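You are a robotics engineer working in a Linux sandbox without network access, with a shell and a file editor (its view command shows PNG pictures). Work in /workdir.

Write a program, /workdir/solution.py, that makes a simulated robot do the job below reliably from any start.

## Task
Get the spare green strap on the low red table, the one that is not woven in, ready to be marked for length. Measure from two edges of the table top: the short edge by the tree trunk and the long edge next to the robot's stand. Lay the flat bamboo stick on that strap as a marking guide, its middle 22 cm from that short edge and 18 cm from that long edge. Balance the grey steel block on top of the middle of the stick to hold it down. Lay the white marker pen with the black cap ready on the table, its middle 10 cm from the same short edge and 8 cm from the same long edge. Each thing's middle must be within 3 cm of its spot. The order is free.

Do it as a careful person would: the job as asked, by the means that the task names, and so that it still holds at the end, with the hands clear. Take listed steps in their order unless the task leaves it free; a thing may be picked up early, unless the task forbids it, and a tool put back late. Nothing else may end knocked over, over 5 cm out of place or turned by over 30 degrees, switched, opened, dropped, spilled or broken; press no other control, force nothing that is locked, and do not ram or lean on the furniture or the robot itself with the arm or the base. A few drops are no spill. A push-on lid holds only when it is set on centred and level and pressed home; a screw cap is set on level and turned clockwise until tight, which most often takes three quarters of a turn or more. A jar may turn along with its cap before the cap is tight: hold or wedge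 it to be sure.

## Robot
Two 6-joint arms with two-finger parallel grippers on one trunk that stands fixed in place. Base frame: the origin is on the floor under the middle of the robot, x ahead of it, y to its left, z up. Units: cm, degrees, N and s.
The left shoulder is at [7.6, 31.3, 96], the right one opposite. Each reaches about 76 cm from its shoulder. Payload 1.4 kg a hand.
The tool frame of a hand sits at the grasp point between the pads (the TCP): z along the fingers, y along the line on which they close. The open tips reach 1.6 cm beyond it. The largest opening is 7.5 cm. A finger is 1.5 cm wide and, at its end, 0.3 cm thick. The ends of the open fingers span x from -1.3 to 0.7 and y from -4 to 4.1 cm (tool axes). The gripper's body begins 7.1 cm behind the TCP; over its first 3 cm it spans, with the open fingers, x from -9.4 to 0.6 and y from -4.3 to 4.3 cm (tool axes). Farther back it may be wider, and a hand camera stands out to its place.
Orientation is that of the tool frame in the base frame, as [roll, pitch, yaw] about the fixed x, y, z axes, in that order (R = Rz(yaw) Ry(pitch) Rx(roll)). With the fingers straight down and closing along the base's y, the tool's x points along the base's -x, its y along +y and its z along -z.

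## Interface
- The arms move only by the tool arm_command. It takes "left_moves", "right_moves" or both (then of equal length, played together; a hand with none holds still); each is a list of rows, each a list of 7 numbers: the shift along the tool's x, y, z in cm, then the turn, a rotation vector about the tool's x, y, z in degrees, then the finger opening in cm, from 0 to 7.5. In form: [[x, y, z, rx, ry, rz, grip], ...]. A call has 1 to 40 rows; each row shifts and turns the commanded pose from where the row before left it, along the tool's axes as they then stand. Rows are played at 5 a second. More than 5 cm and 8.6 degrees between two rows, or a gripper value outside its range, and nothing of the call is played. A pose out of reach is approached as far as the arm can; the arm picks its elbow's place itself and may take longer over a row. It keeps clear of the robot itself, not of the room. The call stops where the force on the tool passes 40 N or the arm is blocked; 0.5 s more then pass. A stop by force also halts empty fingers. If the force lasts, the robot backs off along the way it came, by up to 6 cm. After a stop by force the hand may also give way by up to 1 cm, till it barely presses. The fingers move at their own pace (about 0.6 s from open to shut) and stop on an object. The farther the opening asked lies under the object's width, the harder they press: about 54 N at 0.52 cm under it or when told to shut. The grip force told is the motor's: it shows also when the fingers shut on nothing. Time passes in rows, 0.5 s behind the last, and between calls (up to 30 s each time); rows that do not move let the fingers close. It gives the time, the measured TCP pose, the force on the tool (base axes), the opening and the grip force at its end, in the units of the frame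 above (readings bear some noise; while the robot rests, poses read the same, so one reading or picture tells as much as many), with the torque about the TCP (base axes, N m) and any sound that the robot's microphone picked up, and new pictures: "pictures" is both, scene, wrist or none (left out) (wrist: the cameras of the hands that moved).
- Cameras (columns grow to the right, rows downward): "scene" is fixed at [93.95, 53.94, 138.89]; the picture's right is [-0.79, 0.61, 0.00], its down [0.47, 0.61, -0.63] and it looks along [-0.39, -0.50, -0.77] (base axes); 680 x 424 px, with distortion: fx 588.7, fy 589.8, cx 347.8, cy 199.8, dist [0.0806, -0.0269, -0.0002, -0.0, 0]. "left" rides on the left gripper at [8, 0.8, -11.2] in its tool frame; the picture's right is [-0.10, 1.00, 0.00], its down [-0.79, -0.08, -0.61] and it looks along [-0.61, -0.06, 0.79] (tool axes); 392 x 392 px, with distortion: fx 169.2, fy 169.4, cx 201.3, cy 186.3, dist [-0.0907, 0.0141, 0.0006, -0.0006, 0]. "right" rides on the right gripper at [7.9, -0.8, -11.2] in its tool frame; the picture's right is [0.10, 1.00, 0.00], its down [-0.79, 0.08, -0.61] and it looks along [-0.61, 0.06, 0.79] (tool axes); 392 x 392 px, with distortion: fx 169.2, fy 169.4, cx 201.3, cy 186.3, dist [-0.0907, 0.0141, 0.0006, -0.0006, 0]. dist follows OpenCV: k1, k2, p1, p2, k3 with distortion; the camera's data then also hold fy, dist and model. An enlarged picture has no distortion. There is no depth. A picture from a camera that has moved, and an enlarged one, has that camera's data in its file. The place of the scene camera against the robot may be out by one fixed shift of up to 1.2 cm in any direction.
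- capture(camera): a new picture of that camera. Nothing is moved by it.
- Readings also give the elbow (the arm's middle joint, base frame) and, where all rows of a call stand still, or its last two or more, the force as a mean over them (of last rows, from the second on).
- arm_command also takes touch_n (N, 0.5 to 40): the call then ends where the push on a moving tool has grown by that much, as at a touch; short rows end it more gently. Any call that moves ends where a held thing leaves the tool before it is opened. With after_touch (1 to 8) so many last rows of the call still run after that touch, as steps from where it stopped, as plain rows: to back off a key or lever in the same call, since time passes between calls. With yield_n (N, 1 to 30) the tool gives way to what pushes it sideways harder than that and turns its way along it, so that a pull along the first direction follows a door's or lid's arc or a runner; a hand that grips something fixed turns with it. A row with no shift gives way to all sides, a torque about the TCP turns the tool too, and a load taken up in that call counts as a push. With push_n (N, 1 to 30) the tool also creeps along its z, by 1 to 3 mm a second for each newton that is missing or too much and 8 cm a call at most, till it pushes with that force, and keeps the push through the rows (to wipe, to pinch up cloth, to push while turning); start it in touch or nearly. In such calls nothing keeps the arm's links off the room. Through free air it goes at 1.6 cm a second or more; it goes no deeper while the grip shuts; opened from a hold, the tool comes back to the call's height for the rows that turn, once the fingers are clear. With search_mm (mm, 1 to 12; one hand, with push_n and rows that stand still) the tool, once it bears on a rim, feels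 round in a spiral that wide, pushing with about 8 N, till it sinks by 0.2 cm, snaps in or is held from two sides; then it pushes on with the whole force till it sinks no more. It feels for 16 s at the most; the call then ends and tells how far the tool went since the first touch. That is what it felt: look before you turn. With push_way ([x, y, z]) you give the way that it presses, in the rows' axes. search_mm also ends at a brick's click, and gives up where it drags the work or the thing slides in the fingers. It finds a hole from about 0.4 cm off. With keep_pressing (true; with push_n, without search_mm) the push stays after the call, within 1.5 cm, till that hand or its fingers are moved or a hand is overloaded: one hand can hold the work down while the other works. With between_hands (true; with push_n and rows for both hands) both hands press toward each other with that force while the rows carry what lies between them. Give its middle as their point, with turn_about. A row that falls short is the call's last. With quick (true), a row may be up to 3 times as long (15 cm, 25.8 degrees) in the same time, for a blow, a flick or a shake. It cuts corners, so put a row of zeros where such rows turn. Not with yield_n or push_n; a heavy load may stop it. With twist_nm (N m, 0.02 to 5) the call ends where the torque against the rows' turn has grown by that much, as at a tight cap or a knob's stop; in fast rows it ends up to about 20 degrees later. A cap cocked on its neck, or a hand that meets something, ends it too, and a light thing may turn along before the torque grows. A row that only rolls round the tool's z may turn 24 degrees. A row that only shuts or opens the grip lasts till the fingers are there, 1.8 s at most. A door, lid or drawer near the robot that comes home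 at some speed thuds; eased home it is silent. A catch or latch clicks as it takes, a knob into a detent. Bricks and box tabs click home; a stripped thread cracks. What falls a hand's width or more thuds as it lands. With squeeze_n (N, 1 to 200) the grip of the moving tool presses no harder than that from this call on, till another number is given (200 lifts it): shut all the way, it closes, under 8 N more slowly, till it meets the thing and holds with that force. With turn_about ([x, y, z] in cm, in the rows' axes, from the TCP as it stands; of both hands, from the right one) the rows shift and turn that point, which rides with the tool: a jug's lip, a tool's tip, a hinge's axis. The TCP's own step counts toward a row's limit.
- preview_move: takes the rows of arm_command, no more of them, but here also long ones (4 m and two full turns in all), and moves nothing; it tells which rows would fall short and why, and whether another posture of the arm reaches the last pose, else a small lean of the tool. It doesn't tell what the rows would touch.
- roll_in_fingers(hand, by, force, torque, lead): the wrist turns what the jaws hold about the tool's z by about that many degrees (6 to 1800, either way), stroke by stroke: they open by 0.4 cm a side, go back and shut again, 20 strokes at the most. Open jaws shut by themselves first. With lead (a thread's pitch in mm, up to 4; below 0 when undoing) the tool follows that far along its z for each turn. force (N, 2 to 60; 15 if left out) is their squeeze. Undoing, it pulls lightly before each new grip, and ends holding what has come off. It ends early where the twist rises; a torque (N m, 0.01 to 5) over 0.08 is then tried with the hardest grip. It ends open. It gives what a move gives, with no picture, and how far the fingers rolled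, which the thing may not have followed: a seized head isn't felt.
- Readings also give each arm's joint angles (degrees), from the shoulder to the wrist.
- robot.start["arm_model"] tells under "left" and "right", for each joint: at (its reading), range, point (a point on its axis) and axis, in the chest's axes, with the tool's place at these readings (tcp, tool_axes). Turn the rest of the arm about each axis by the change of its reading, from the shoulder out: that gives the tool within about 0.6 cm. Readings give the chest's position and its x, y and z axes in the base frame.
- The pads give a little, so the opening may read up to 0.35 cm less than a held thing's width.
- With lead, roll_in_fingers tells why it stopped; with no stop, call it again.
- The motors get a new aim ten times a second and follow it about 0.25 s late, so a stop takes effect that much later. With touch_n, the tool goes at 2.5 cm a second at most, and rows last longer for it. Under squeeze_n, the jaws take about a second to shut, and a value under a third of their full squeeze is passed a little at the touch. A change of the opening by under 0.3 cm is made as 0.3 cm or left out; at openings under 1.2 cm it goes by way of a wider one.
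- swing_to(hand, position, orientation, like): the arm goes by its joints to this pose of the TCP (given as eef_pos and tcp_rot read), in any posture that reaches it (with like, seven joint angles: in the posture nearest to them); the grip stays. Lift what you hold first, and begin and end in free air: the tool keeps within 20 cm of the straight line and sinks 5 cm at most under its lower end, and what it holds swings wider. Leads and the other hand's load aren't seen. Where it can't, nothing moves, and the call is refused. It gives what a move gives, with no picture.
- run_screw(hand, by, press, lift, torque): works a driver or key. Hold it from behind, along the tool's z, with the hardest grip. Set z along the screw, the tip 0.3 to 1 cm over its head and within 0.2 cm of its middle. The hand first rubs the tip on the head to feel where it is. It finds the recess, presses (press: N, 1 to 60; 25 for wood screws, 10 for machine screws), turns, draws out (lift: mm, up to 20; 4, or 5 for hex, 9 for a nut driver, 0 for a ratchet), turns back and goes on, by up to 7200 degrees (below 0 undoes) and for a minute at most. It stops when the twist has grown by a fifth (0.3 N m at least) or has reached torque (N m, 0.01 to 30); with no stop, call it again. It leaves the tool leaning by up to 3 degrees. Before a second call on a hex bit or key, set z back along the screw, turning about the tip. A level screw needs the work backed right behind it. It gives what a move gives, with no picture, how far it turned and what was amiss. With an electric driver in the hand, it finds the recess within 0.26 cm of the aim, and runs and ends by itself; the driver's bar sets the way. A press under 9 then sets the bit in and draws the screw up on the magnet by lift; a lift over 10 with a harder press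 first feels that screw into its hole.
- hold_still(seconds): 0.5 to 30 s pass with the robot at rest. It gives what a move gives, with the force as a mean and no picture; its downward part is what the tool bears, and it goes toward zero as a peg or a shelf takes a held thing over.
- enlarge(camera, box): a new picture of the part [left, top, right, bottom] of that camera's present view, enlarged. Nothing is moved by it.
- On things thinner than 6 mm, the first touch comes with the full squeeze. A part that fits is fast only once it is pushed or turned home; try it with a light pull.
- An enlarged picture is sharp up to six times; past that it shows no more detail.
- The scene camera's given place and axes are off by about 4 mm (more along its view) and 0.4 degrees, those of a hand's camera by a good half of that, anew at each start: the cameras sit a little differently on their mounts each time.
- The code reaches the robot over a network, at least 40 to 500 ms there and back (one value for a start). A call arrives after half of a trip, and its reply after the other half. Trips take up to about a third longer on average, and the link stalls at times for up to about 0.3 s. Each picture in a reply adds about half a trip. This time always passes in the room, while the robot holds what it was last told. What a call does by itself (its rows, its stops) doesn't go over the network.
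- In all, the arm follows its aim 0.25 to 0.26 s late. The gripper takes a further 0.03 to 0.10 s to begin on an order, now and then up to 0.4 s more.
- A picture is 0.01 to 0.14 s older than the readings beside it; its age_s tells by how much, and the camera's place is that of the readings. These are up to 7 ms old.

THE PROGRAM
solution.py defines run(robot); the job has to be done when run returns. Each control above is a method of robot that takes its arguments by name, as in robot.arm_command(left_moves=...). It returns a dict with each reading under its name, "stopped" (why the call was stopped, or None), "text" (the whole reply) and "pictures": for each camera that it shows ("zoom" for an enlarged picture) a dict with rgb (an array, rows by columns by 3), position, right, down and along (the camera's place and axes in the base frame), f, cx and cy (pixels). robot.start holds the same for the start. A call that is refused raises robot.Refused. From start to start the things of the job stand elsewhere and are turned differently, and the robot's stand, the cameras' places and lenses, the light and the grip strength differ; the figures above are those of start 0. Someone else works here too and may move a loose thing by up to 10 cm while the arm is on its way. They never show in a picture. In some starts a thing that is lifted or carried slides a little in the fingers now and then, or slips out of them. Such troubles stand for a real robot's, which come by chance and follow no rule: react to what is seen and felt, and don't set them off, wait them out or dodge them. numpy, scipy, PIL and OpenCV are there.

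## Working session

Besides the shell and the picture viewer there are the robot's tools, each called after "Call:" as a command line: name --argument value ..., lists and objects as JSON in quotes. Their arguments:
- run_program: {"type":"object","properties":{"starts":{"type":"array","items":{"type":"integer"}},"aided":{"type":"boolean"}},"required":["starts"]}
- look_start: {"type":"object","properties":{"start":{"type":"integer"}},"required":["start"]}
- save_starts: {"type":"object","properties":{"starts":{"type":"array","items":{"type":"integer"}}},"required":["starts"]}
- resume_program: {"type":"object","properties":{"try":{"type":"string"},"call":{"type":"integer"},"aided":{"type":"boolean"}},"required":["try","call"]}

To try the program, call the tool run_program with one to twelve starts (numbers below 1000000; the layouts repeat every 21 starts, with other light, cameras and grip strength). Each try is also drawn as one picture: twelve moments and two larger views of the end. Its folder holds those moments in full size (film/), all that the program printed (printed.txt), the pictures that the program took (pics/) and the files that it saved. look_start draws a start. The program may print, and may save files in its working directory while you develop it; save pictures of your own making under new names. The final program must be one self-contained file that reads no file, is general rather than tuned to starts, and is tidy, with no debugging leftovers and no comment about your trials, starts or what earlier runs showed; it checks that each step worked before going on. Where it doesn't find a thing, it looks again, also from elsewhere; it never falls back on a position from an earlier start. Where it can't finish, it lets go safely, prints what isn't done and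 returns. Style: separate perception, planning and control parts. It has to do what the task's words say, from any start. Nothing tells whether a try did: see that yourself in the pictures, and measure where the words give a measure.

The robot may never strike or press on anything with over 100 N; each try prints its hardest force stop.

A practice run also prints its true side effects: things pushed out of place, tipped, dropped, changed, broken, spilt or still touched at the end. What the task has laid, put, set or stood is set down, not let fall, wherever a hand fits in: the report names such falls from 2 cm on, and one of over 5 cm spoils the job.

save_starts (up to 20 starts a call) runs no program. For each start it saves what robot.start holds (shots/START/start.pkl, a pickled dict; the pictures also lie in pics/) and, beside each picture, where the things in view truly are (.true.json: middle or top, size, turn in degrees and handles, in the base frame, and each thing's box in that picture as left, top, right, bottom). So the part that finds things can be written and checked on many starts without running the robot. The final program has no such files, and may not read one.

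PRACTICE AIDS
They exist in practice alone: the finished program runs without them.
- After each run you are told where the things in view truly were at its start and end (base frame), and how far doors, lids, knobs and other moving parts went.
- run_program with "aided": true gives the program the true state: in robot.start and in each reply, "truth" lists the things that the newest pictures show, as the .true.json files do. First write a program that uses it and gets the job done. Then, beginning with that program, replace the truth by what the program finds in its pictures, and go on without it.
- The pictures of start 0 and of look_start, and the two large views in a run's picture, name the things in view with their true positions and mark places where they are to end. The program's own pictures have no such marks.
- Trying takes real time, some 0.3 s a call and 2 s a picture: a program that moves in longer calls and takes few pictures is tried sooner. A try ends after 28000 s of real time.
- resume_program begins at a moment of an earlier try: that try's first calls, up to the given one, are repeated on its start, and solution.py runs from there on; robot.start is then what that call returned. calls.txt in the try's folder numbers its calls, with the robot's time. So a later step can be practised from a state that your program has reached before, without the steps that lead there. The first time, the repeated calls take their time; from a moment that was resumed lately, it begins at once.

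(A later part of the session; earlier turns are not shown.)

View /workdir/runs/030_start223/film.png

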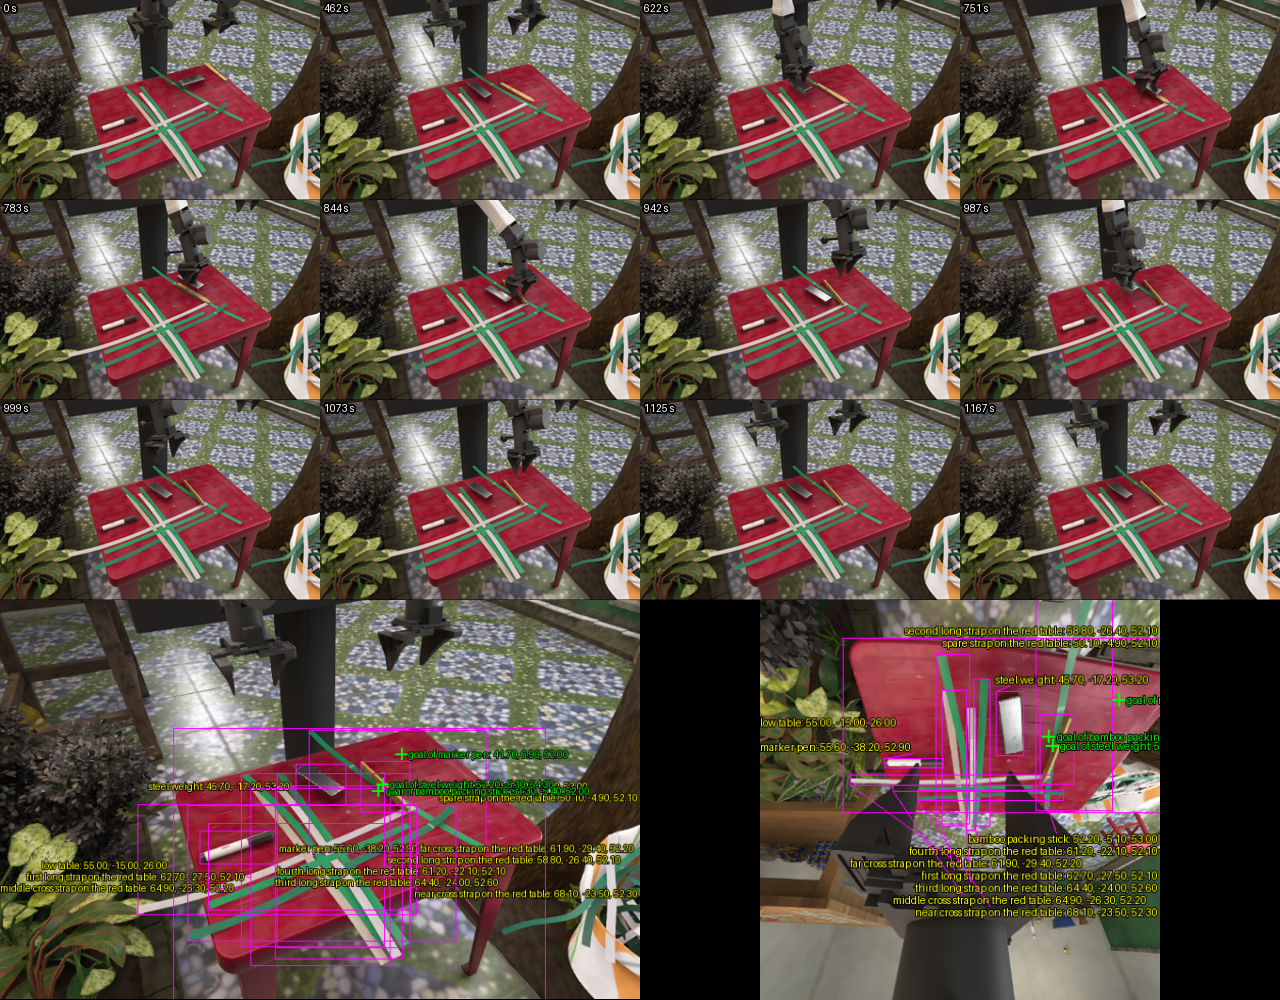

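```bash
cd /workdir; awk '/look#21 /,/look#36 /' runs/030_start223/out.txt | grep -v TRUE | cut -c1-200
```

```text
  look#21 r q0.91 err [ 0.4  -2.36  0.78 -0.41 -3.88 -0.7 ]
again 0.94 [stick(-12.52,18.02 y59.0 f0.00) 0.99] [stick(-12.52,18.02 y59.0 f0.00) 1.00]
  send r [-12.5   18.06   3.51  59.33  20.62   0.21] lag [ 1.3   0.81  2.77 -0.57  2.38 -0.23] w4.98 F[-6. -6.  6.]
  look#22 r q0.73 err [ 0.68 -2.32  0.76 -0.27 -4.22 -0.94]
again 0.92 [stick(-12.45,18.01 y58.7 f-0.00) 1.00] [stick(-12.45,18.01 y58.7 f-0.00) 1.00]
  send r [-12.59  17.86   2.49  58.88  19.68   0.25] lag [ 1.29  0.87  2.69 -0.42  2.06  0.01] w4.98 F[-3. -4.  4.]
  send r [-12.43  17.99   1.96  58.62  20.28  -0.12] lag [ 1.44  1.05  2.98 -0.53  2.34 -0.11] w4.98 F[-1. -2.  3.]
truth before grip stick(-12.45,18.01 y58.7 f-0.00)
  send r [-12.48  18.02   1.8   58.71  20.28   0.06] lag [ 1.39  1.08  2.82 -0.45  2.34  0.07] w1.86 F[-1.  0.  3.]
truth gripped stick(-12.47,18.02 y58.7 f-0.00)
  send r [-12.48  18.02   1.8   58.71  20.28   0.06] lag [ 1.39  1.08  2.82 -0.45  2.34  0.07] w1.86 F[-0. -1.  3.]
  send r [-12.13  18.15   5.51  58.33  20.88  -0.13] lag [ 0.73  0.43  1.49 -0.5   1.25 -0.17] w1.86 F[ 4.  3. -4.]
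  send r [-11.67  18.58   7.37  58.39  21.58  -0.04] lag [ 0.8   0.57  1.57 -0.32  1.3  -0.1 ] w1.86 F[ 6.  4. -6.]
  send r [-9.46 15.35  7.17 46.51 20.79  0.69] lag [0.19 0.19 1.37 0.21 0.51 0.65] w1.86 F[ 2.  3. -5.]
  send r [-6.07 13.12  8.03 33.88 21.79  0.76] lag [ 0.75  0.81  2.23 -0.02  1.51  0.75] w1.86 F[ 3.  2. -2.]
  send r [-3.09 10.3   8.51 21.56 22.2   1.3 ] lag [0.9  0.85 2.71 0.06 1.92 1.3 ] w1.86 F[-5. -3.  3.]
  look#23 r q0.77 err [-0.12 -1.51  0.55  0.71 -3.08 -3.  ]
truth held stick(-3.72,11.00 y22.8 f6.44) 0.95 stick(-3.88,11.11 y22.5 f6.50)
  send r [-4.06  9.45  3.52 20.97 23.14 -0.49] lag [ 0.98  0.73  2.47 -0.24  1.72  0.81] w1.86 F[-4. -3.  4.]
  look#24 r q0.86 err [ 0.13 -1.6   0.56  0.87 -3.28 -3.  ]
truth held stick(-3.60,9.28 y21.3 f1.67) 0.93 stick(-3.66,9.25 y21.3 f1.67)
truth down stick(-3.60,9.28 y21.3 f1.67) stick(-3.98,9.45 y21.5 f0.10)
  look#25 r q0.86 err [ 0.34 -1.68  0.5   0.49 -3.1  -2.77]
truth held stick(-3.37,9.20 y20.9 f1.61) 0.92 stick(-3.39,9.19 y20.9 f1.61)
miss -0.46
  send r [-3.58  9.27  3.47 20.75 23.23 -0.26] lag [ 1.01  0.72  2.47 -0.24  1.82  0.81] w1.86 F[-4. -1.  3.]
  send r [-3.23  9.5   6.6  20.41 23.94  0.17] lag [ 0.48  0.33  1.45 -0.37  0.95  0.54] w1.86 F[ 4.  3. -4.]
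  look#26 r q0.91 err [-0.06 -1.53  0.39  0.52 -3.2  -3.05]
truth held stick(-3.47,9.60 y20.7 f4.59) 0.79 stick(-3.39,9.57 y20.5 f4.64)
  send r [-3.79  9.86  4.94 20.84 24.04  0.07] lag [ 0.92  0.42  2.58 -0.8   1.16  0.6 ] w1.86 F[-6. -3.  5.]
  look#27 r q0.85 err [ 0.11 -1.65  0.55  0.3  -3.31 -3.09]
truth held stick(-3.43,9.70 y21.0 f3.14) 0.81 stick(-3.47,9.69 y20.9 f3.18)
truth down stick(-3.43,9.70 y21.0 f3.14) stick(-3.98,9.45 y21.5 f0.10)
  look#28 r q0.85 err [ 0.12 -1.62  0.55  0.22 -3.32 -3.11]
truth held stick(-3.43,9.73 y20.9 f3.09) 0.75 stick(-3.42,9.73 y20.9 f3.14)
miss 0.05
  send r [-3.36  9.94  5.19 20.58 24.62  0.16] lag [ 1.18  0.59  2.68 -0.77  1.86  0.76] w5.34 F[-1. -1.  3.]
truth opened
  send r [-2.91 10.14  8.22 20.26 25.44  0.58] lag [ 0.69  0.32  1.56 -0.46  1.18  0.56] w5.34 F[ 4.  3. -4.]
  send r [-3.11 10.07 17.18 20.16 25.34  0.58] lag [ 0.49  0.25  1.52 -0.57  1.08  0.57] w5.34 F[ 8.  4. -6.]
truth risen
  send r [-14.73 -14.78  24.08  -0.43  10.91   0.97] lag [ 0.27  0.22  1.08 -0.43  0.91  0.97] w7.44 F[ 2. -0. -1.]
  send l [-14.81  19.02  23.29  -0.34  10.34  -0.59] lag [ 0.19  0.02  0.29 -0.34  0.34 -0.59] w7.47 F[-6.  5.  2.]
  look#29 l q0.92 err [-0.69 -1.07  2.02  1.23  1.25 -0.94]
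  look#30 r q0.93 err [-0.92 -0.37  0.21  0.26 -2.85 -2.14]
match block(-10.40,-1.90 y0.0 f0.00) 0.97
match stick(-3.60,9.30 y20.0 f0.00) 0.94
match pen(0.40,-23.10 y95.0 f0.00) 0.72
strap 0.72 21.00 -0.25
[255s] layout stick(-2.99,9.38 y19.8 f0.10) block(-10.70,-2.01 y0.7 f-0.00) pen(0.74,-22.84 y90.8 f-0.00) strap(-3.91,9.27 y21.0 f0.00) ['block', 'pen']
move right block(-10.70,-2.01 y0.7 f-0.00) h1 o0.0 t25 l0 -> block(-3.02,9.47 y19.8 f0.80) h20 o0.0 t25 l0 cost 0.1
  send l [-26.27  49.52  24.57   0.03   9.75   0.25] lag [ 0.07 -0.04 -0.14  0.03 -0.25  0.25] w7.47 F[ 3.  1. -2.]
  send r [-10.34  -1.58  10.     0.35  25.93   1.81] lag [ 0.66  0.43  2.23 -0.3   0.93  1.81] w7.44 F[-3. -2.  4.]
  look#31 r q0.89 err [-0.01 -1.34  0.54 -0.23 -2.9  -3.33]
again 1.00 [block(-10.53,-1.92 y-0.1 f-0.00) 1.00] [block(-10.53,-1.92 y-0.1 f-0.00) 1.00]
  send r [-10.71  -1.74   5.77  -0.01  25.24  -0.33] lag [ 0.78  0.61  2.04 -0.21  1.17  1.48] w6.96 F[-1. -1.  2.]
  look#32 r q0.81 err [-0.   -1.49  0.67  0.07 -2.85 -3.57]
again 1.00 [block(-10.78,-1.98 y0.3 f-0.00) 1.00] [block(-10.78,-1.98 y0.3 f-0.00) 1.00]
  send r [-10.74  -1.82   3.36  -0.08  25.1   -0.3 ] lag [ 1.12  0.78  2.24 -0.57  1.27  1.18] w6.96 F[-1. -1.  4.]
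  send r [-11.15  -1.92   2.23   0.12  25.1   -0.13] lag [ 1.05  0.84  2.2  -0.74  1.37  1.05] w6.96 F[-1. -0.  2.]
truth before grip block(-10.78,-1.98 y0.3 f-0.00)
  send r [-11.07  -1.94   2.24   0.07  25.11  -0.04] lag [ 1.13  0.82  2.21 -0.79  1.37  1.14] w3.99 F[-2. -1.  4.]
truth gripped block(-10.78,-1.94 y0.1 f-0.00)
  send r [-10.86  -1.98   2.5    0.04  25.51   0.04] lag [ 1.34  0.79  2.47 -0.82  1.78  1.21] w3.99 F[-2.  1. -5.]
  send r [-10.09  -1.46   5.2   -0.25  26.66   1.13] lag [ 1.    0.65  1.4  -0.43  1.46  1.31] w3.99 F[  2.   1. -15.]
  send r [-10.08  -1.33   6.75  -0.31  26.57   1.39] lag [ 0.78  0.65  1.51 -0.35  1.46  1.43] w3.99 F[  2.  -0. -14.]
  send r [-7.22  2.23  7.48  5.66 26.91  2.16] lag [ 1.12  0.43  2.24 -0.98  1.81  2.19] w3.99 F[-4. -3. -5.]
  send r [-4.59  5.98  7.95 12.64 27.73  2.29] lag [ 1.23  0.39  2.71 -0.6   2.62  2.3 ] w3.99 F[-5. -3. -6.]
  send r [-1.8   9.76  8.09 19.16 27.91  1.93] lag [ 1.48  0.39  2.85 -0.69  2.8   1.93] w3.99 F[-5. -3. -6.]
  look#33 r q0.92 err [-0.29 -1.8   0.09 -0.03 -3.53 -2.89]
truth held block(-1.79,9.43 y19.1 f4.88) 0.92 block(-1.82,9.54 y19.1 f5.26)
support stick(-3.07,9.61 y19.9 f0.10) 1.00
  send r [-3.44 10.06  6.25 20.84 27.32  0.2 ] lag [1.42 0.84 3.88 0.28 2.89 2.14] w3.99 F[-6. -3. -4.]
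  look#34 r q0.91 err [-0.22 -1.94  0.12  0.39 -3.48 -2.7 ]
truth held block(-2.74,10.01 y21.2 f3.75) 0.84 block(-3.07,9.92 y21.3 f3.67)
support stick(-3.04,9.53 y19.9 f0.10) 0.63
  send r [-5.72  8.38  4.91 20.55 21.94 -0.08] lag [-2.34 -1.55 -1.38 -0.7  -5.42 -0.47] w3.99 F[  5.   2. -12.]
truth down block(-5.08,8.46 y20.5 f2.37) block(-3.05,9.55 y19.9 f0.80)
  look#35 r q0.88 err [-0.01 -1.68  0.31  0.07 -3.97 -2.9 ]
truth held block(-4.96,8.70 y19.8 f2.40) 0.90 block(-4.86,8.72 y20.2 f2.56)
support stick(-3.16,9.57 y19.8 f0.10) 1.00
miss -0.21
  send r [-3.29 10.1   7.23 20.53 25.99  0.66] lag [-0.13 -0.09  0.76 -0.4  -0.89  0.46] w7.38 F[ 1.  1. -4.]
truth opened
  send r [-2.76 10.38 11.55 19.71 26.33  1.59] lag [ 0.66  0.38  1.56 -0.43  1.23  0.48] w7.38 F[ 4.  2. -4.]
  send r [-2.91 10.18 20.31 19.62 25.83  1.53] lag [ 0.5   0.18  1.32 -0.52  0.72  0.41] w7.38 F[ 6.  5. -4.]
truth risen
  send r [-14.64 -14.56  24.19  -0.78  10.67   1.07] lag [ 0.36  0.44  1.19 -0.78  0.67  1.07] w7.38 F[ 4.  1. -2.]
  send l [-14.84  19.03  23.37   0.03  10.05  -0.44] lag [ 0.16  0.03  0.37  0.03  0.05 -0.44] w7.47 F[-5.  4.  1.]
  look#36 l q0.91 err [-0.7  -1.13  2.02  1.28  1.28 -0.94]
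```

```bash
cd /workdir; awk '/look#1 /,/look#21 /' runs/030_start223/out.txt | grep -v -e TRUE -e '^match' -e '^strap' | cut -c1-200; sed -n 30,70p runs/030_start223/calls.txt
```

```text
  look#1 l q0.89 err [-0.77 -1.22  1.83  1.29  1.23 -0.99]
  look#2 r q0.90 err [-0.71  0.02  0.69  0.61 -3.42 -2.08]
[5s] layout stick(-13.89,28.60 y2.1 f0.00) block(-9.99,13.00 y92.2 f0.00) pen(0.86,-22.99 y89.7 f-0.00) strap(-3.98,9.45 y21.5 f0.00) ['stick', 'block', 'pen']
move right block(-9.99,13.00 y92.2 f0.00) h92 o0.0 t20 l0 -> block(-10.00,-2.00 y0.0 f0.00) h0 o0.0 t20 l0 cost 4.3
  send l [-26.36  49.39  24.42   0.19   9.83   0.19] lag [-0.02 -0.17 -0.29  0.19 -0.17  0.19] w7.50 F[ 2. -1. -2.]
  send r [-9.73 12.72  8.28 91.58 19.89 -0.33] lag [ 0.25 -0.04  0.51 -0.66 -0.11 -0.33] w7.50 F[-6. -4.  6.]
  look#3 r q0.90 err [-0.04 -2.29  1.08 -0.24 -3.11  2.36]
again 0.97 [block(-9.97,12.91 y91.2 f0.00) 0.88] [block(-9.97,12.91 y91.2 f0.00) 0.88]
  send r [-9.56 13.02  6.2  91.78 20.92 -0.1 ] lag [ 0.66  0.32  0.74 -0.1   0.8  -0.44] w6.99 F[ 1. -0.  1.]
  look#4 r q0.93 err [ 0.29 -2.4   1.05 -0.02 -2.79  2.55]
again 0.98 [block(-9.89,12.94 y91.3 f0.00) 0.89] [block(-9.89,12.94 y91.3 f0.00) 0.89]
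  send r [-10.49  12.41   2.8   91.47  19.42   0.51] lag [0.05 0.03 0.37 0.08 0.23 0.08] w6.99 F[-4. -3.  4.]
  send r [-9.6  12.93  2.36 91.39 20.14 -0.31] lag [ 0.34  0.26  0.45  0.18  0.36 -0.23] w6.99 F[-8. -6.  6.]
truth before grip block(-9.89,12.94 y91.3 f0.00)
  send r [-9.81 12.93  2.31 91.45 20.13  0.06] lag [0.13 0.26 0.4  0.24 0.36 0.14] w3.99 F[-4. -2.  3.]
truth gripped block(-9.81,12.94 y91.5 f0.00)
  send r [-9.46 13.25  2.65 91.28 20.55 -0.76] lag [ 0.48  0.58  0.74  0.07  0.78 -0.68] w3.99 F[-3. -3. -4.]
  send r [-8.66 13.93  4.39 91.33 21.48 -1.83] lag [ 0.32  0.1  -0.66 -0.01  0.16 -0.39] w3.99 F[  8.   5. -17.]
  send r [-9.24 13.46  4.9  91.09 20.64 -0.48] lag [ 0.21  0.21 -0.41 -0.19  0.51 -0.54] w3.99 F[  7.   5. -16.]
  send r [-9.89 10.61  5.   73.72 19.55 -1.06] lag [-0.33  0.41 -0.31  0.7  -0.58 -1.11] w3.99 F[  4.   3. -14.]
  send r [-9.95  7.61  4.96 55.56 19.86 -1.14] lag [-0.27  0.46 -0.35  0.8  -0.27 -1.18] w3.99 F[ -1.   0. -11.]
  send r [-9.98  4.62  4.96 37.13 20.05 -0.96] lag [-0.19  0.52 -0.35  0.62 -0.08 -0.98] w3.99 F[ -0.  -1. -12.]
  send r [-9.92  1.78  4.98 18.69 20.65 -0.94] lag [-0.02  0.73 -0.33  0.44  0.52 -0.95] w3.99 F[  3.   2. -15.]
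  send r [-9.95 -1.25  4.99  0.71 21.04 -0.38] lag [ 0.07  0.75 -0.32  0.71  0.91 -0.38] w3.99 F[  2.   1. -14.]
  look#5 r q0.87 err [-0.11 -1.32  0.53  0.84 -3.02 -3.79]
truth held block(-10.30,-0.38 y1.5 f2.27) 0.85 block(-10.33,-0.17 y1.6 f2.16)
  send r [-9.44 -1.97  5.14 -1.32 21.44  0.22] lag [ 0.67  0.56  0.82 -0.71  1.54 -0.16] w3.99 F[-2. -0. -5.]
  send r [-10.18  -2.05   4.03   0.86  20.37   1.08] lag [0.54 0.3  0.85 0.04 1.1  0.92] w3.99 F[-3. -1. -5.]
  send r [-10.24  -1.87   3.6    0.97  20.47   1.08] lag [0.57 0.22 0.75 0.15 1.2  0.92] w3.99 F[-3. -1. -4.]
  send r [-10.27  -1.81   3.31   1.07  20.47   1.08] lag [0.57 0.19 0.79 0.25 1.2  0.92] w3.99 F[-4. -2. -3.]
  send r [-10.19  -1.75   3.23   1.02  20.57   1.16] lag [0.67 0.23 0.81 0.2  1.3  1.01] w3.99 F[-3. -1. -4.]
  look#6 r q0.85 err [-0.01 -1.37  0.42 -0.16 -3.1  -3.58]
truth held block(-10.19,-1.93 y-0.3 f0.88) 0.99 block(-10.04,-2.01 y-0.1 f0.92)
  send r [-10.18  -1.89   2.77  -0.04  20.29   1.29] lag [0.55 0.2  0.78 0.14 1.1  0.92] w3.99 F[-4. -1. -5.]
  send r [-10.1   -1.84   2.48   0.01  20.39   1.37] lag [0.64 0.23 0.82 0.19 1.2  1.01] w3.99 F[-4. -1. -6.]
  send r [-10.09  -1.79   2.11   0.01  20.39   1.37] lag [0.64 0.31 0.78 0.19 1.2  1.01] w3.99 F[-3. -2. -4.]
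  send r [-10.08  -1.81   2.02   0.05  20.19   1.29] lag [0.65 0.29 1.02 0.23 1.   0.92] w3.99 F[-4. -1. -2.]
  send r [-10.25  -1.82   1.75   0.04  19.78   1.12] lag [-0.17 -0.02 -0.27 -0.01 -0.41 -0.17] w3.99 F[ 3.  1. -1.]
truth down block(-10.36,-1.96 y-0.3 f-0.50) block(-10.00,-2.00 y0.0 f0.00)
miss 0.00
  send r [-10.2   -1.87   1.8    0.1   19.98   1.2 ] lag [-0.12 -0.06 -0.22  0.04 -0.2  -0.08] w7.38 F[ 1.  1. -1.]
truth opened
  send r [-10.18  -1.93   3.54  -0.    19.98   1.2 ] lag [-0.1  -0.12 -0.48 -0.06 -0.2  -0.08] w7.38 F[ 3.  1. -6.]
  send r [-10.14  -1.96  12.53  -0.05  19.88   1.12] lag [-0.06 -0.15 -0.49 -0.1  -0.31 -0.17] w7.38 F[ 4.  2. -6.]
truth risen
  send r [-15.16 -14.95  22.5   -0.11   9.32  -0.26] lag [-0.16  0.05 -0.5  -0.11 -0.68 -0.26] w7.38 F[ 2.  0. -2.]
  send l [-14.89  19.09  23.44   0.09  10.53  -0.5 ] lag [ 0.11  0.09  0.44  0.09  0.53 -0.5 ] w7.50 F[-5.  5.  2.]
  look#7 l q0.92 err [-0.75 -1.06  1.96  1.23  1.36 -0.98]
  look#8 r q0.87 err [-0.74 -0.24  0.4   0.31 -3.25 -2.08]
[78s] layout stick(-13.85,28.71 y2.1 f0.00) block(-10.63,-1.93 y0.3 f-0.00) pen(0.79,-22.97 y90.3 f-0.00) strap(-3.95,9.36 y21.0 f0.00) ['stick', 'block', 'pen']
move right stick(-13.85,28.71 y2.1 f0.00) h2 o-3.0 t30 l0 -> stick(-3.95,9.36 y21.0 f0.10) h21 o-3.0 t30 l0 cost 3.9
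  send l [-26.35  49.36  24.62   0.11   9.76   0.11] lag [-0.01 -0.2  -0.09  0.11 -0.24  0.11] w7.50 F[ 3. -1. -2.]
  send r [-17.02  29.05   7.79   2.12  29.89   0.52] lag [ 0.18  0.46  0.65  0.05 -0.11  0.52] w7.38 F[-3. -6.  5.]
  look#9 r q0.74 err [ 0.59 -2.41  1.17  0.07 -0.59 -5.55]
again 0.94 [stick(-14.16,29.08 y1.8 f0.00) 1.00] [stick(-14.16,29.09 y1.8 f0.00) 1.00]
  send r [-17.27  28.67   3.24   1.87  30.77   0.01] lag [0.42 0.15 0.35 0.09 0.66 0.53] w4.98 F[-4. -8.  5.]
  look#10 r q0.68 err [ 1.29 -2.6   0.91 -0.36 -0.25 -5.89]
again 0.91 [stick(-13.42,29.07 y1.4 f0.00) 0.93] [stick(-13.39,29.07 y1.4 f0.00) 0.93]
  send r [-15.17  29.98   5.26   0.62  31.37   1.88] lag [ 2.01  1.14  3.07 -0.74  2.04  2.41] w4.98 F[ -7. -15.  12.]
  send r [-13.83  29.86   5.52  -0.55  31.46   2.9 ] lag [ 5.12  2.34  6.95 -2.74  3.5   5.31] w4.98 F[-1. -8. 11.]
truth before grip stick(-13.42,29.07 y1.4 f0.00)
  send r [-16.26  29.14   4.87   0.95  30.16   0.59] lag [ 1.32  0.99  2.44 -0.51  1.26  1.58] w4.98 F[ 5.  9. -5.]
  send r [-16.62  28.33  13.09   0.94  29.6   -0.33] lag [ 0.96  0.17  1.66 -0.52  0.7   0.65] w4.98 F[ 3.  7. -4.]
truth risen
interrupted the fingers did not get down beside the stick
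  send r [-14.96 -14.91  23.9   -0.86  10.13   1.1 ] lag [ 0.04  0.09  0.9  -0.86  0.13  1.1 ] w7.50 F[-3. -0. -0.]
  send l [-15.    18.94  23.28   0.02  10.26  -0.59] lag [ 0.   -0.06  0.28  0.02  0.26 -0.59] w7.50 F[-8.  6.  2.]
  look#11 l q0.90 err [-0.79 -1.12  2.    1.29  1.32 -0.97]
  look#12 r q0.82 err [-0.65 -0.27  0.47  0.18 -3.37 -2.19]
  send r [-11.6  -21.77  19.69  29.38  11.74   0.32] lag [ 0.4   0.23  1.69 -0.62  1.74  0.32] w7.50 F[-5.  1.  3.]
  send l [-12.08  23.81  18.45 -29.78  10.12   0.41] lag [-0.08 -0.19  0.45  0.22  0.12  0.41] w7.50 F[-4.  1.  3.]
  look#13 l q0.86 err [-0.43 -0.52  2.09  1.14  1.57 -0.51]
  look#14 r q0.84 err [-0.21  0.1   1.35 -0.04 -4.7   2.46]
[124s] layout stick(-13.89,28.98 y2.2 f0.00) block(-10.60,-1.86 y0.2 f-0.00) pen(1.25,-23.26 y90.3 f-0.00) strap(-3.98,9.45 y21.0 f0.00) ['stick', 'block', 'pen']
move left stick(-13.89,28.98 y2.2 f0.00) h2 o0.0 t20 l0 -> stick(-12.00,18.00 y60.0 f0.00) h-120 o0.0 t20 l0 cost 4.5
  send r [-24.03 -19.98  25.65  -0.47  10.5    1.88] lag [ 0.09  0.43  0.95 -0.47  0.5   1.88] w7.50 F[ 2. -1. -2.]
  send l [-14.11  28.62   7.7    1.52  20.07  -0.32] lag [ 0.01 -0.35  0.52 -0.68  0.07 -0.32] w7.50 F[-4.  1.  5.]
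  look#15 l q0.81 err [-0.7  -0.58  2.1   0.66  1.32 -1.25]
again 0.94 [stick(-13.84,29.01 y2.0 f0.00) 0.99] [stick(-13.86,29.03 y2.0 f0.00) 1.00]
  send l [-14.08  29.01   3.42   2.13  20.02   0.07] lag [ 0.02 -0.36  0.37 -0.54  0.09 -0.25] w5.01 F[-2.  1.  4.]
  look#16 l q0.72 err [-0.78 -0.48  1.96  0.69  1.33 -1.48]
again 0.93 [stick(-13.76,29.01 y2.2 f0.00) 0.90] [stick(-13.76,29.01 y2.1 f0.00) 0.93]
  send l [-13.89  29.05   2.6    2.16  20.03  -0.15] lag [ 0.14 -0.32  0.39 -0.5   0.12 -0.4 ] w5.01 F[-2.  0.  3.]
  send l [-14.    29.     2.19   2.23  19.43   0.14] lag [ 0.14 -0.32  0.91 -0.38 -0.44 -0.26] w4.98 F[-4.  4. 10.]
truth before grip stick(-13.76,29.01 y2.1 f0.00)
  send l [-13.2   28.91   2.17   2.45  21.13   0.03] lag [ 0.94 -0.41  0.89 -0.17  1.26 -0.37] w1.77 F[-0. -0.  6.]
truth gripped stick(-13.76,28.88 y2.4 f0.00)
  send l [-13.2   28.91   2.17   2.45  21.13   0.03] lag [ 0.94 -0.41  0.89 -0.17  1.26 -0.37] w1.77 F[-0. -1.  4.]
  send l [-12.71  28.61   5.29   2.36  21.83  -0.26] lag [-0.23  0.02 -0.56  0.04 -0.27 -0.  ] w1.77 F[ 3. -2. -5.]
  send l [-13.64  28.94   5.6    2.23  20.63   0.31] lag [-0.44  0.04 -0.57 -0.21 -0.5   0.29] w1.77 F[ 3. -1. -5.]
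  send l [-13.48  27.52   5.74 -14.64  20.33   0.13] lag [-0.41  0.24 -0.43  0.4  -0.8   0.11] w1.77 F[ 0. -1. -0.]
  send l [-13.04  25.84   6.1  -31.72  20.94   0.41] lag [-0.11  0.19 -0.07  0.81 -0.2   0.39] w1.77 F[ 2.  0. -1.]
  send l [-12.51  23.95   6.53 -49.67  21.73   0.21] lag [ 0.29 -0.08  0.36  0.36  0.6   0.19] w1.77 F[-3.  1.  3.]
  send l [-12.36  22.31   6.58 -67.21  21.44   0.4 ] lag [ 0.31 -0.09  0.41  0.32  0.3   0.39] w1.77 F[-2.  2.  1.]
  send l [-12.21  20.67   6.49 -84.58  21.34   0.49] lag [ 0.33 -0.11  0.32  0.44  0.21  0.49] w1.77 F[-5.  3.  5.]
  send l [ -12.05   19.11    6.57 -101.94   21.24    0.59] lag [ 0.36 -0.04  0.4   0.56  0.11  0.59] w1.77 F[-4.  3.  3.]
  send l [ -11.95   17.47    6.59 -119.55   21.14    0.31] lag [ 0.33 -0.05  0.42  0.45  0.    0.31] w1.77 F[-8.  4.  5.]
  look#17 l q0.80 err [ 0.15 -0.28  1.79  0.78  0.15  1.17]
truth held stick(-10.59,18.63 y-119.6 f4.32) 0.98 stick(-10.75,18.16 y-119.5 f4.25)
  send l [ -12.39   16.98    3.88 -120.57   19.85    0.14] lag [ 0.38 -0.12  0.4  -0.29 -0.1   0.45] w1.77 F[-3.  3.  4.]
  send l [ -12.46   17.      3.56 -120.54   19.85   -0.05] lag [ 0.32 -0.08  0.41 -0.26 -0.1   0.26] w1.77 F[-4.  3.  4.]
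  send l [ -12.43   17.      3.24 -120.54   19.85   -0.05] lag [ 0.35 -0.08  0.42 -0.26 -0.1   0.26] w1.77 F[-4.  3.  4.]
  send l [ -12.34   17.02    3.18 -120.4    19.85    0.04] lag [ 0.44 -0.06  0.51 -0.13 -0.1   0.35] w1.77 F[ 2. -2. -1.]
  look#18 l q0.83 err [-0.16 -0.67  1.46  1.06  0.71  1.32]
truth held stick(-12.40,17.54 y-120.4 f0.45) 0.98 stick(-12.21,17.57 y-120.3 f0.75)
  send l [ -12.92   16.69    2.45 -120.26   20.41   -0.19] lag [ 0.15 -0.01  0.36 -0.26 -0.1  -0.02] w1.77 F[-4.  3.  3.]
truth down stick(-12.67,17.61 y-120.5 f0.05) stick(-12.00,18.00 y60.0 f0.00)
miss 0.00
  send l [ -12.89   16.73    2.48 -120.26   20.41   -0.19] lag [ 0.18  0.02  0.39 -0.26 -0.1  -0.02] w5.37 F[-1.  0.  0.]
truth opened
  send l [ -12.94   16.8     4.35 -120.46   20.42   -0.47] lag [-0.22  0.06 -0.52  0.06  0.1  -0.26] w5.37 F[ 5. -3. -4.]
  send l [ -12.9    16.82   13.27 -120.56   20.42   -0.75] lag [-0.18  0.07 -0.6  -0.04  0.11 -0.54] w5.37 F[-2.  1. -1.]
truth risen
  send l [-15.35  18.97  22.41  -0.77   9.01   0.23] lag [-0.35 -0.03 -0.59 -0.77 -0.99  0.23] w7.47 F[ 3. -2. -3.]
  send r [-14.54 -14.87  24.61  -0.49  11.7    1.88] lag [ 0.46  0.13  1.61 -0.49  1.7   1.88] w7.50 F[-4. -1.  1.]
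  look#19 l q0.89 err [-0.73 -1.32  1.88  0.99  0.94 -0.88]
  look#20 r q0.94 err [-0.66 -0.06  0.73  0.1  -3.55 -2.16]
[189s] layout stick(-12.38,17.71 y59.2 f0.00) block(-10.53,-1.63 y0.1 f-0.00) pen(1.04,-22.76 y91.6 f-0.00) strap(-3.98,9.45 y21.5 f0.00) ['stick', 'block', 'pen']
move right stick(-12.38,17.71 y59.2 f0.00) h59 o0.0 t20 l0 -> stick(-3.98,9.45 y21.5 f0.10) h22 o0.0 t20 l0 cost 0.1
  send l [-26.27  49.47  24.57  -0.23   9.74   0.11] lag [ 0.07 -0.09 -0.13 -0.23 -0.26  0.11] w7.47 F[ 4. -0. -1.]
  send r [-11.35  18.06  10.01  58.34  21.76  -0.44] lag [ 1.16  0.56  2.84 -0.88  1.76 -0.44] w7.50 F[-7. -5.  5.]
  look#21 r q0.91 err [ 0.4  -2.36  0.78 -0.41 -3.88 -0.7 ]
30 58.3 s arm_command
31 58.6 s capture
32 60.0 s capture
33 61.1 s arm_command
34 62.0 s arm_command
35 63.0 s arm_command
36 63.9 s arm_command
37 65.9 s arm_command
38 66.2 s capture
39 68.2 s arm_command
40 68.5 s capture
41 70.2 s arm_command
42 72.1 s arm_command
43 72.3 s capture
44 74.8 s arm_command
45 78.2 s arm_command
46 78.5 s capture
47 79.7 s capture
48 82.8 s capture
49 86.3 s arm_command
50 90.9 s arm_command
51 91.2 s capture
52 94.8 s arm_command
53 95.0 s capture
54 98.0 s arm_command
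55 102.6 s arm_command
56 102.8 s capture
57 104.7 s arm_command
58 106.7 s arm_command
59 106.9 s capture
60 111.2 s arm_command
61 114.6 s arm_command
62 114.8 s capture
63 116.0 s capture
64 121.4 s arm_command
65 123.6 s arm_command
66 123.8 s capture
67 125.0 s capture
68 128.5 s capture
69 132.5 s arm_command
70 135.4 s arm_command
```

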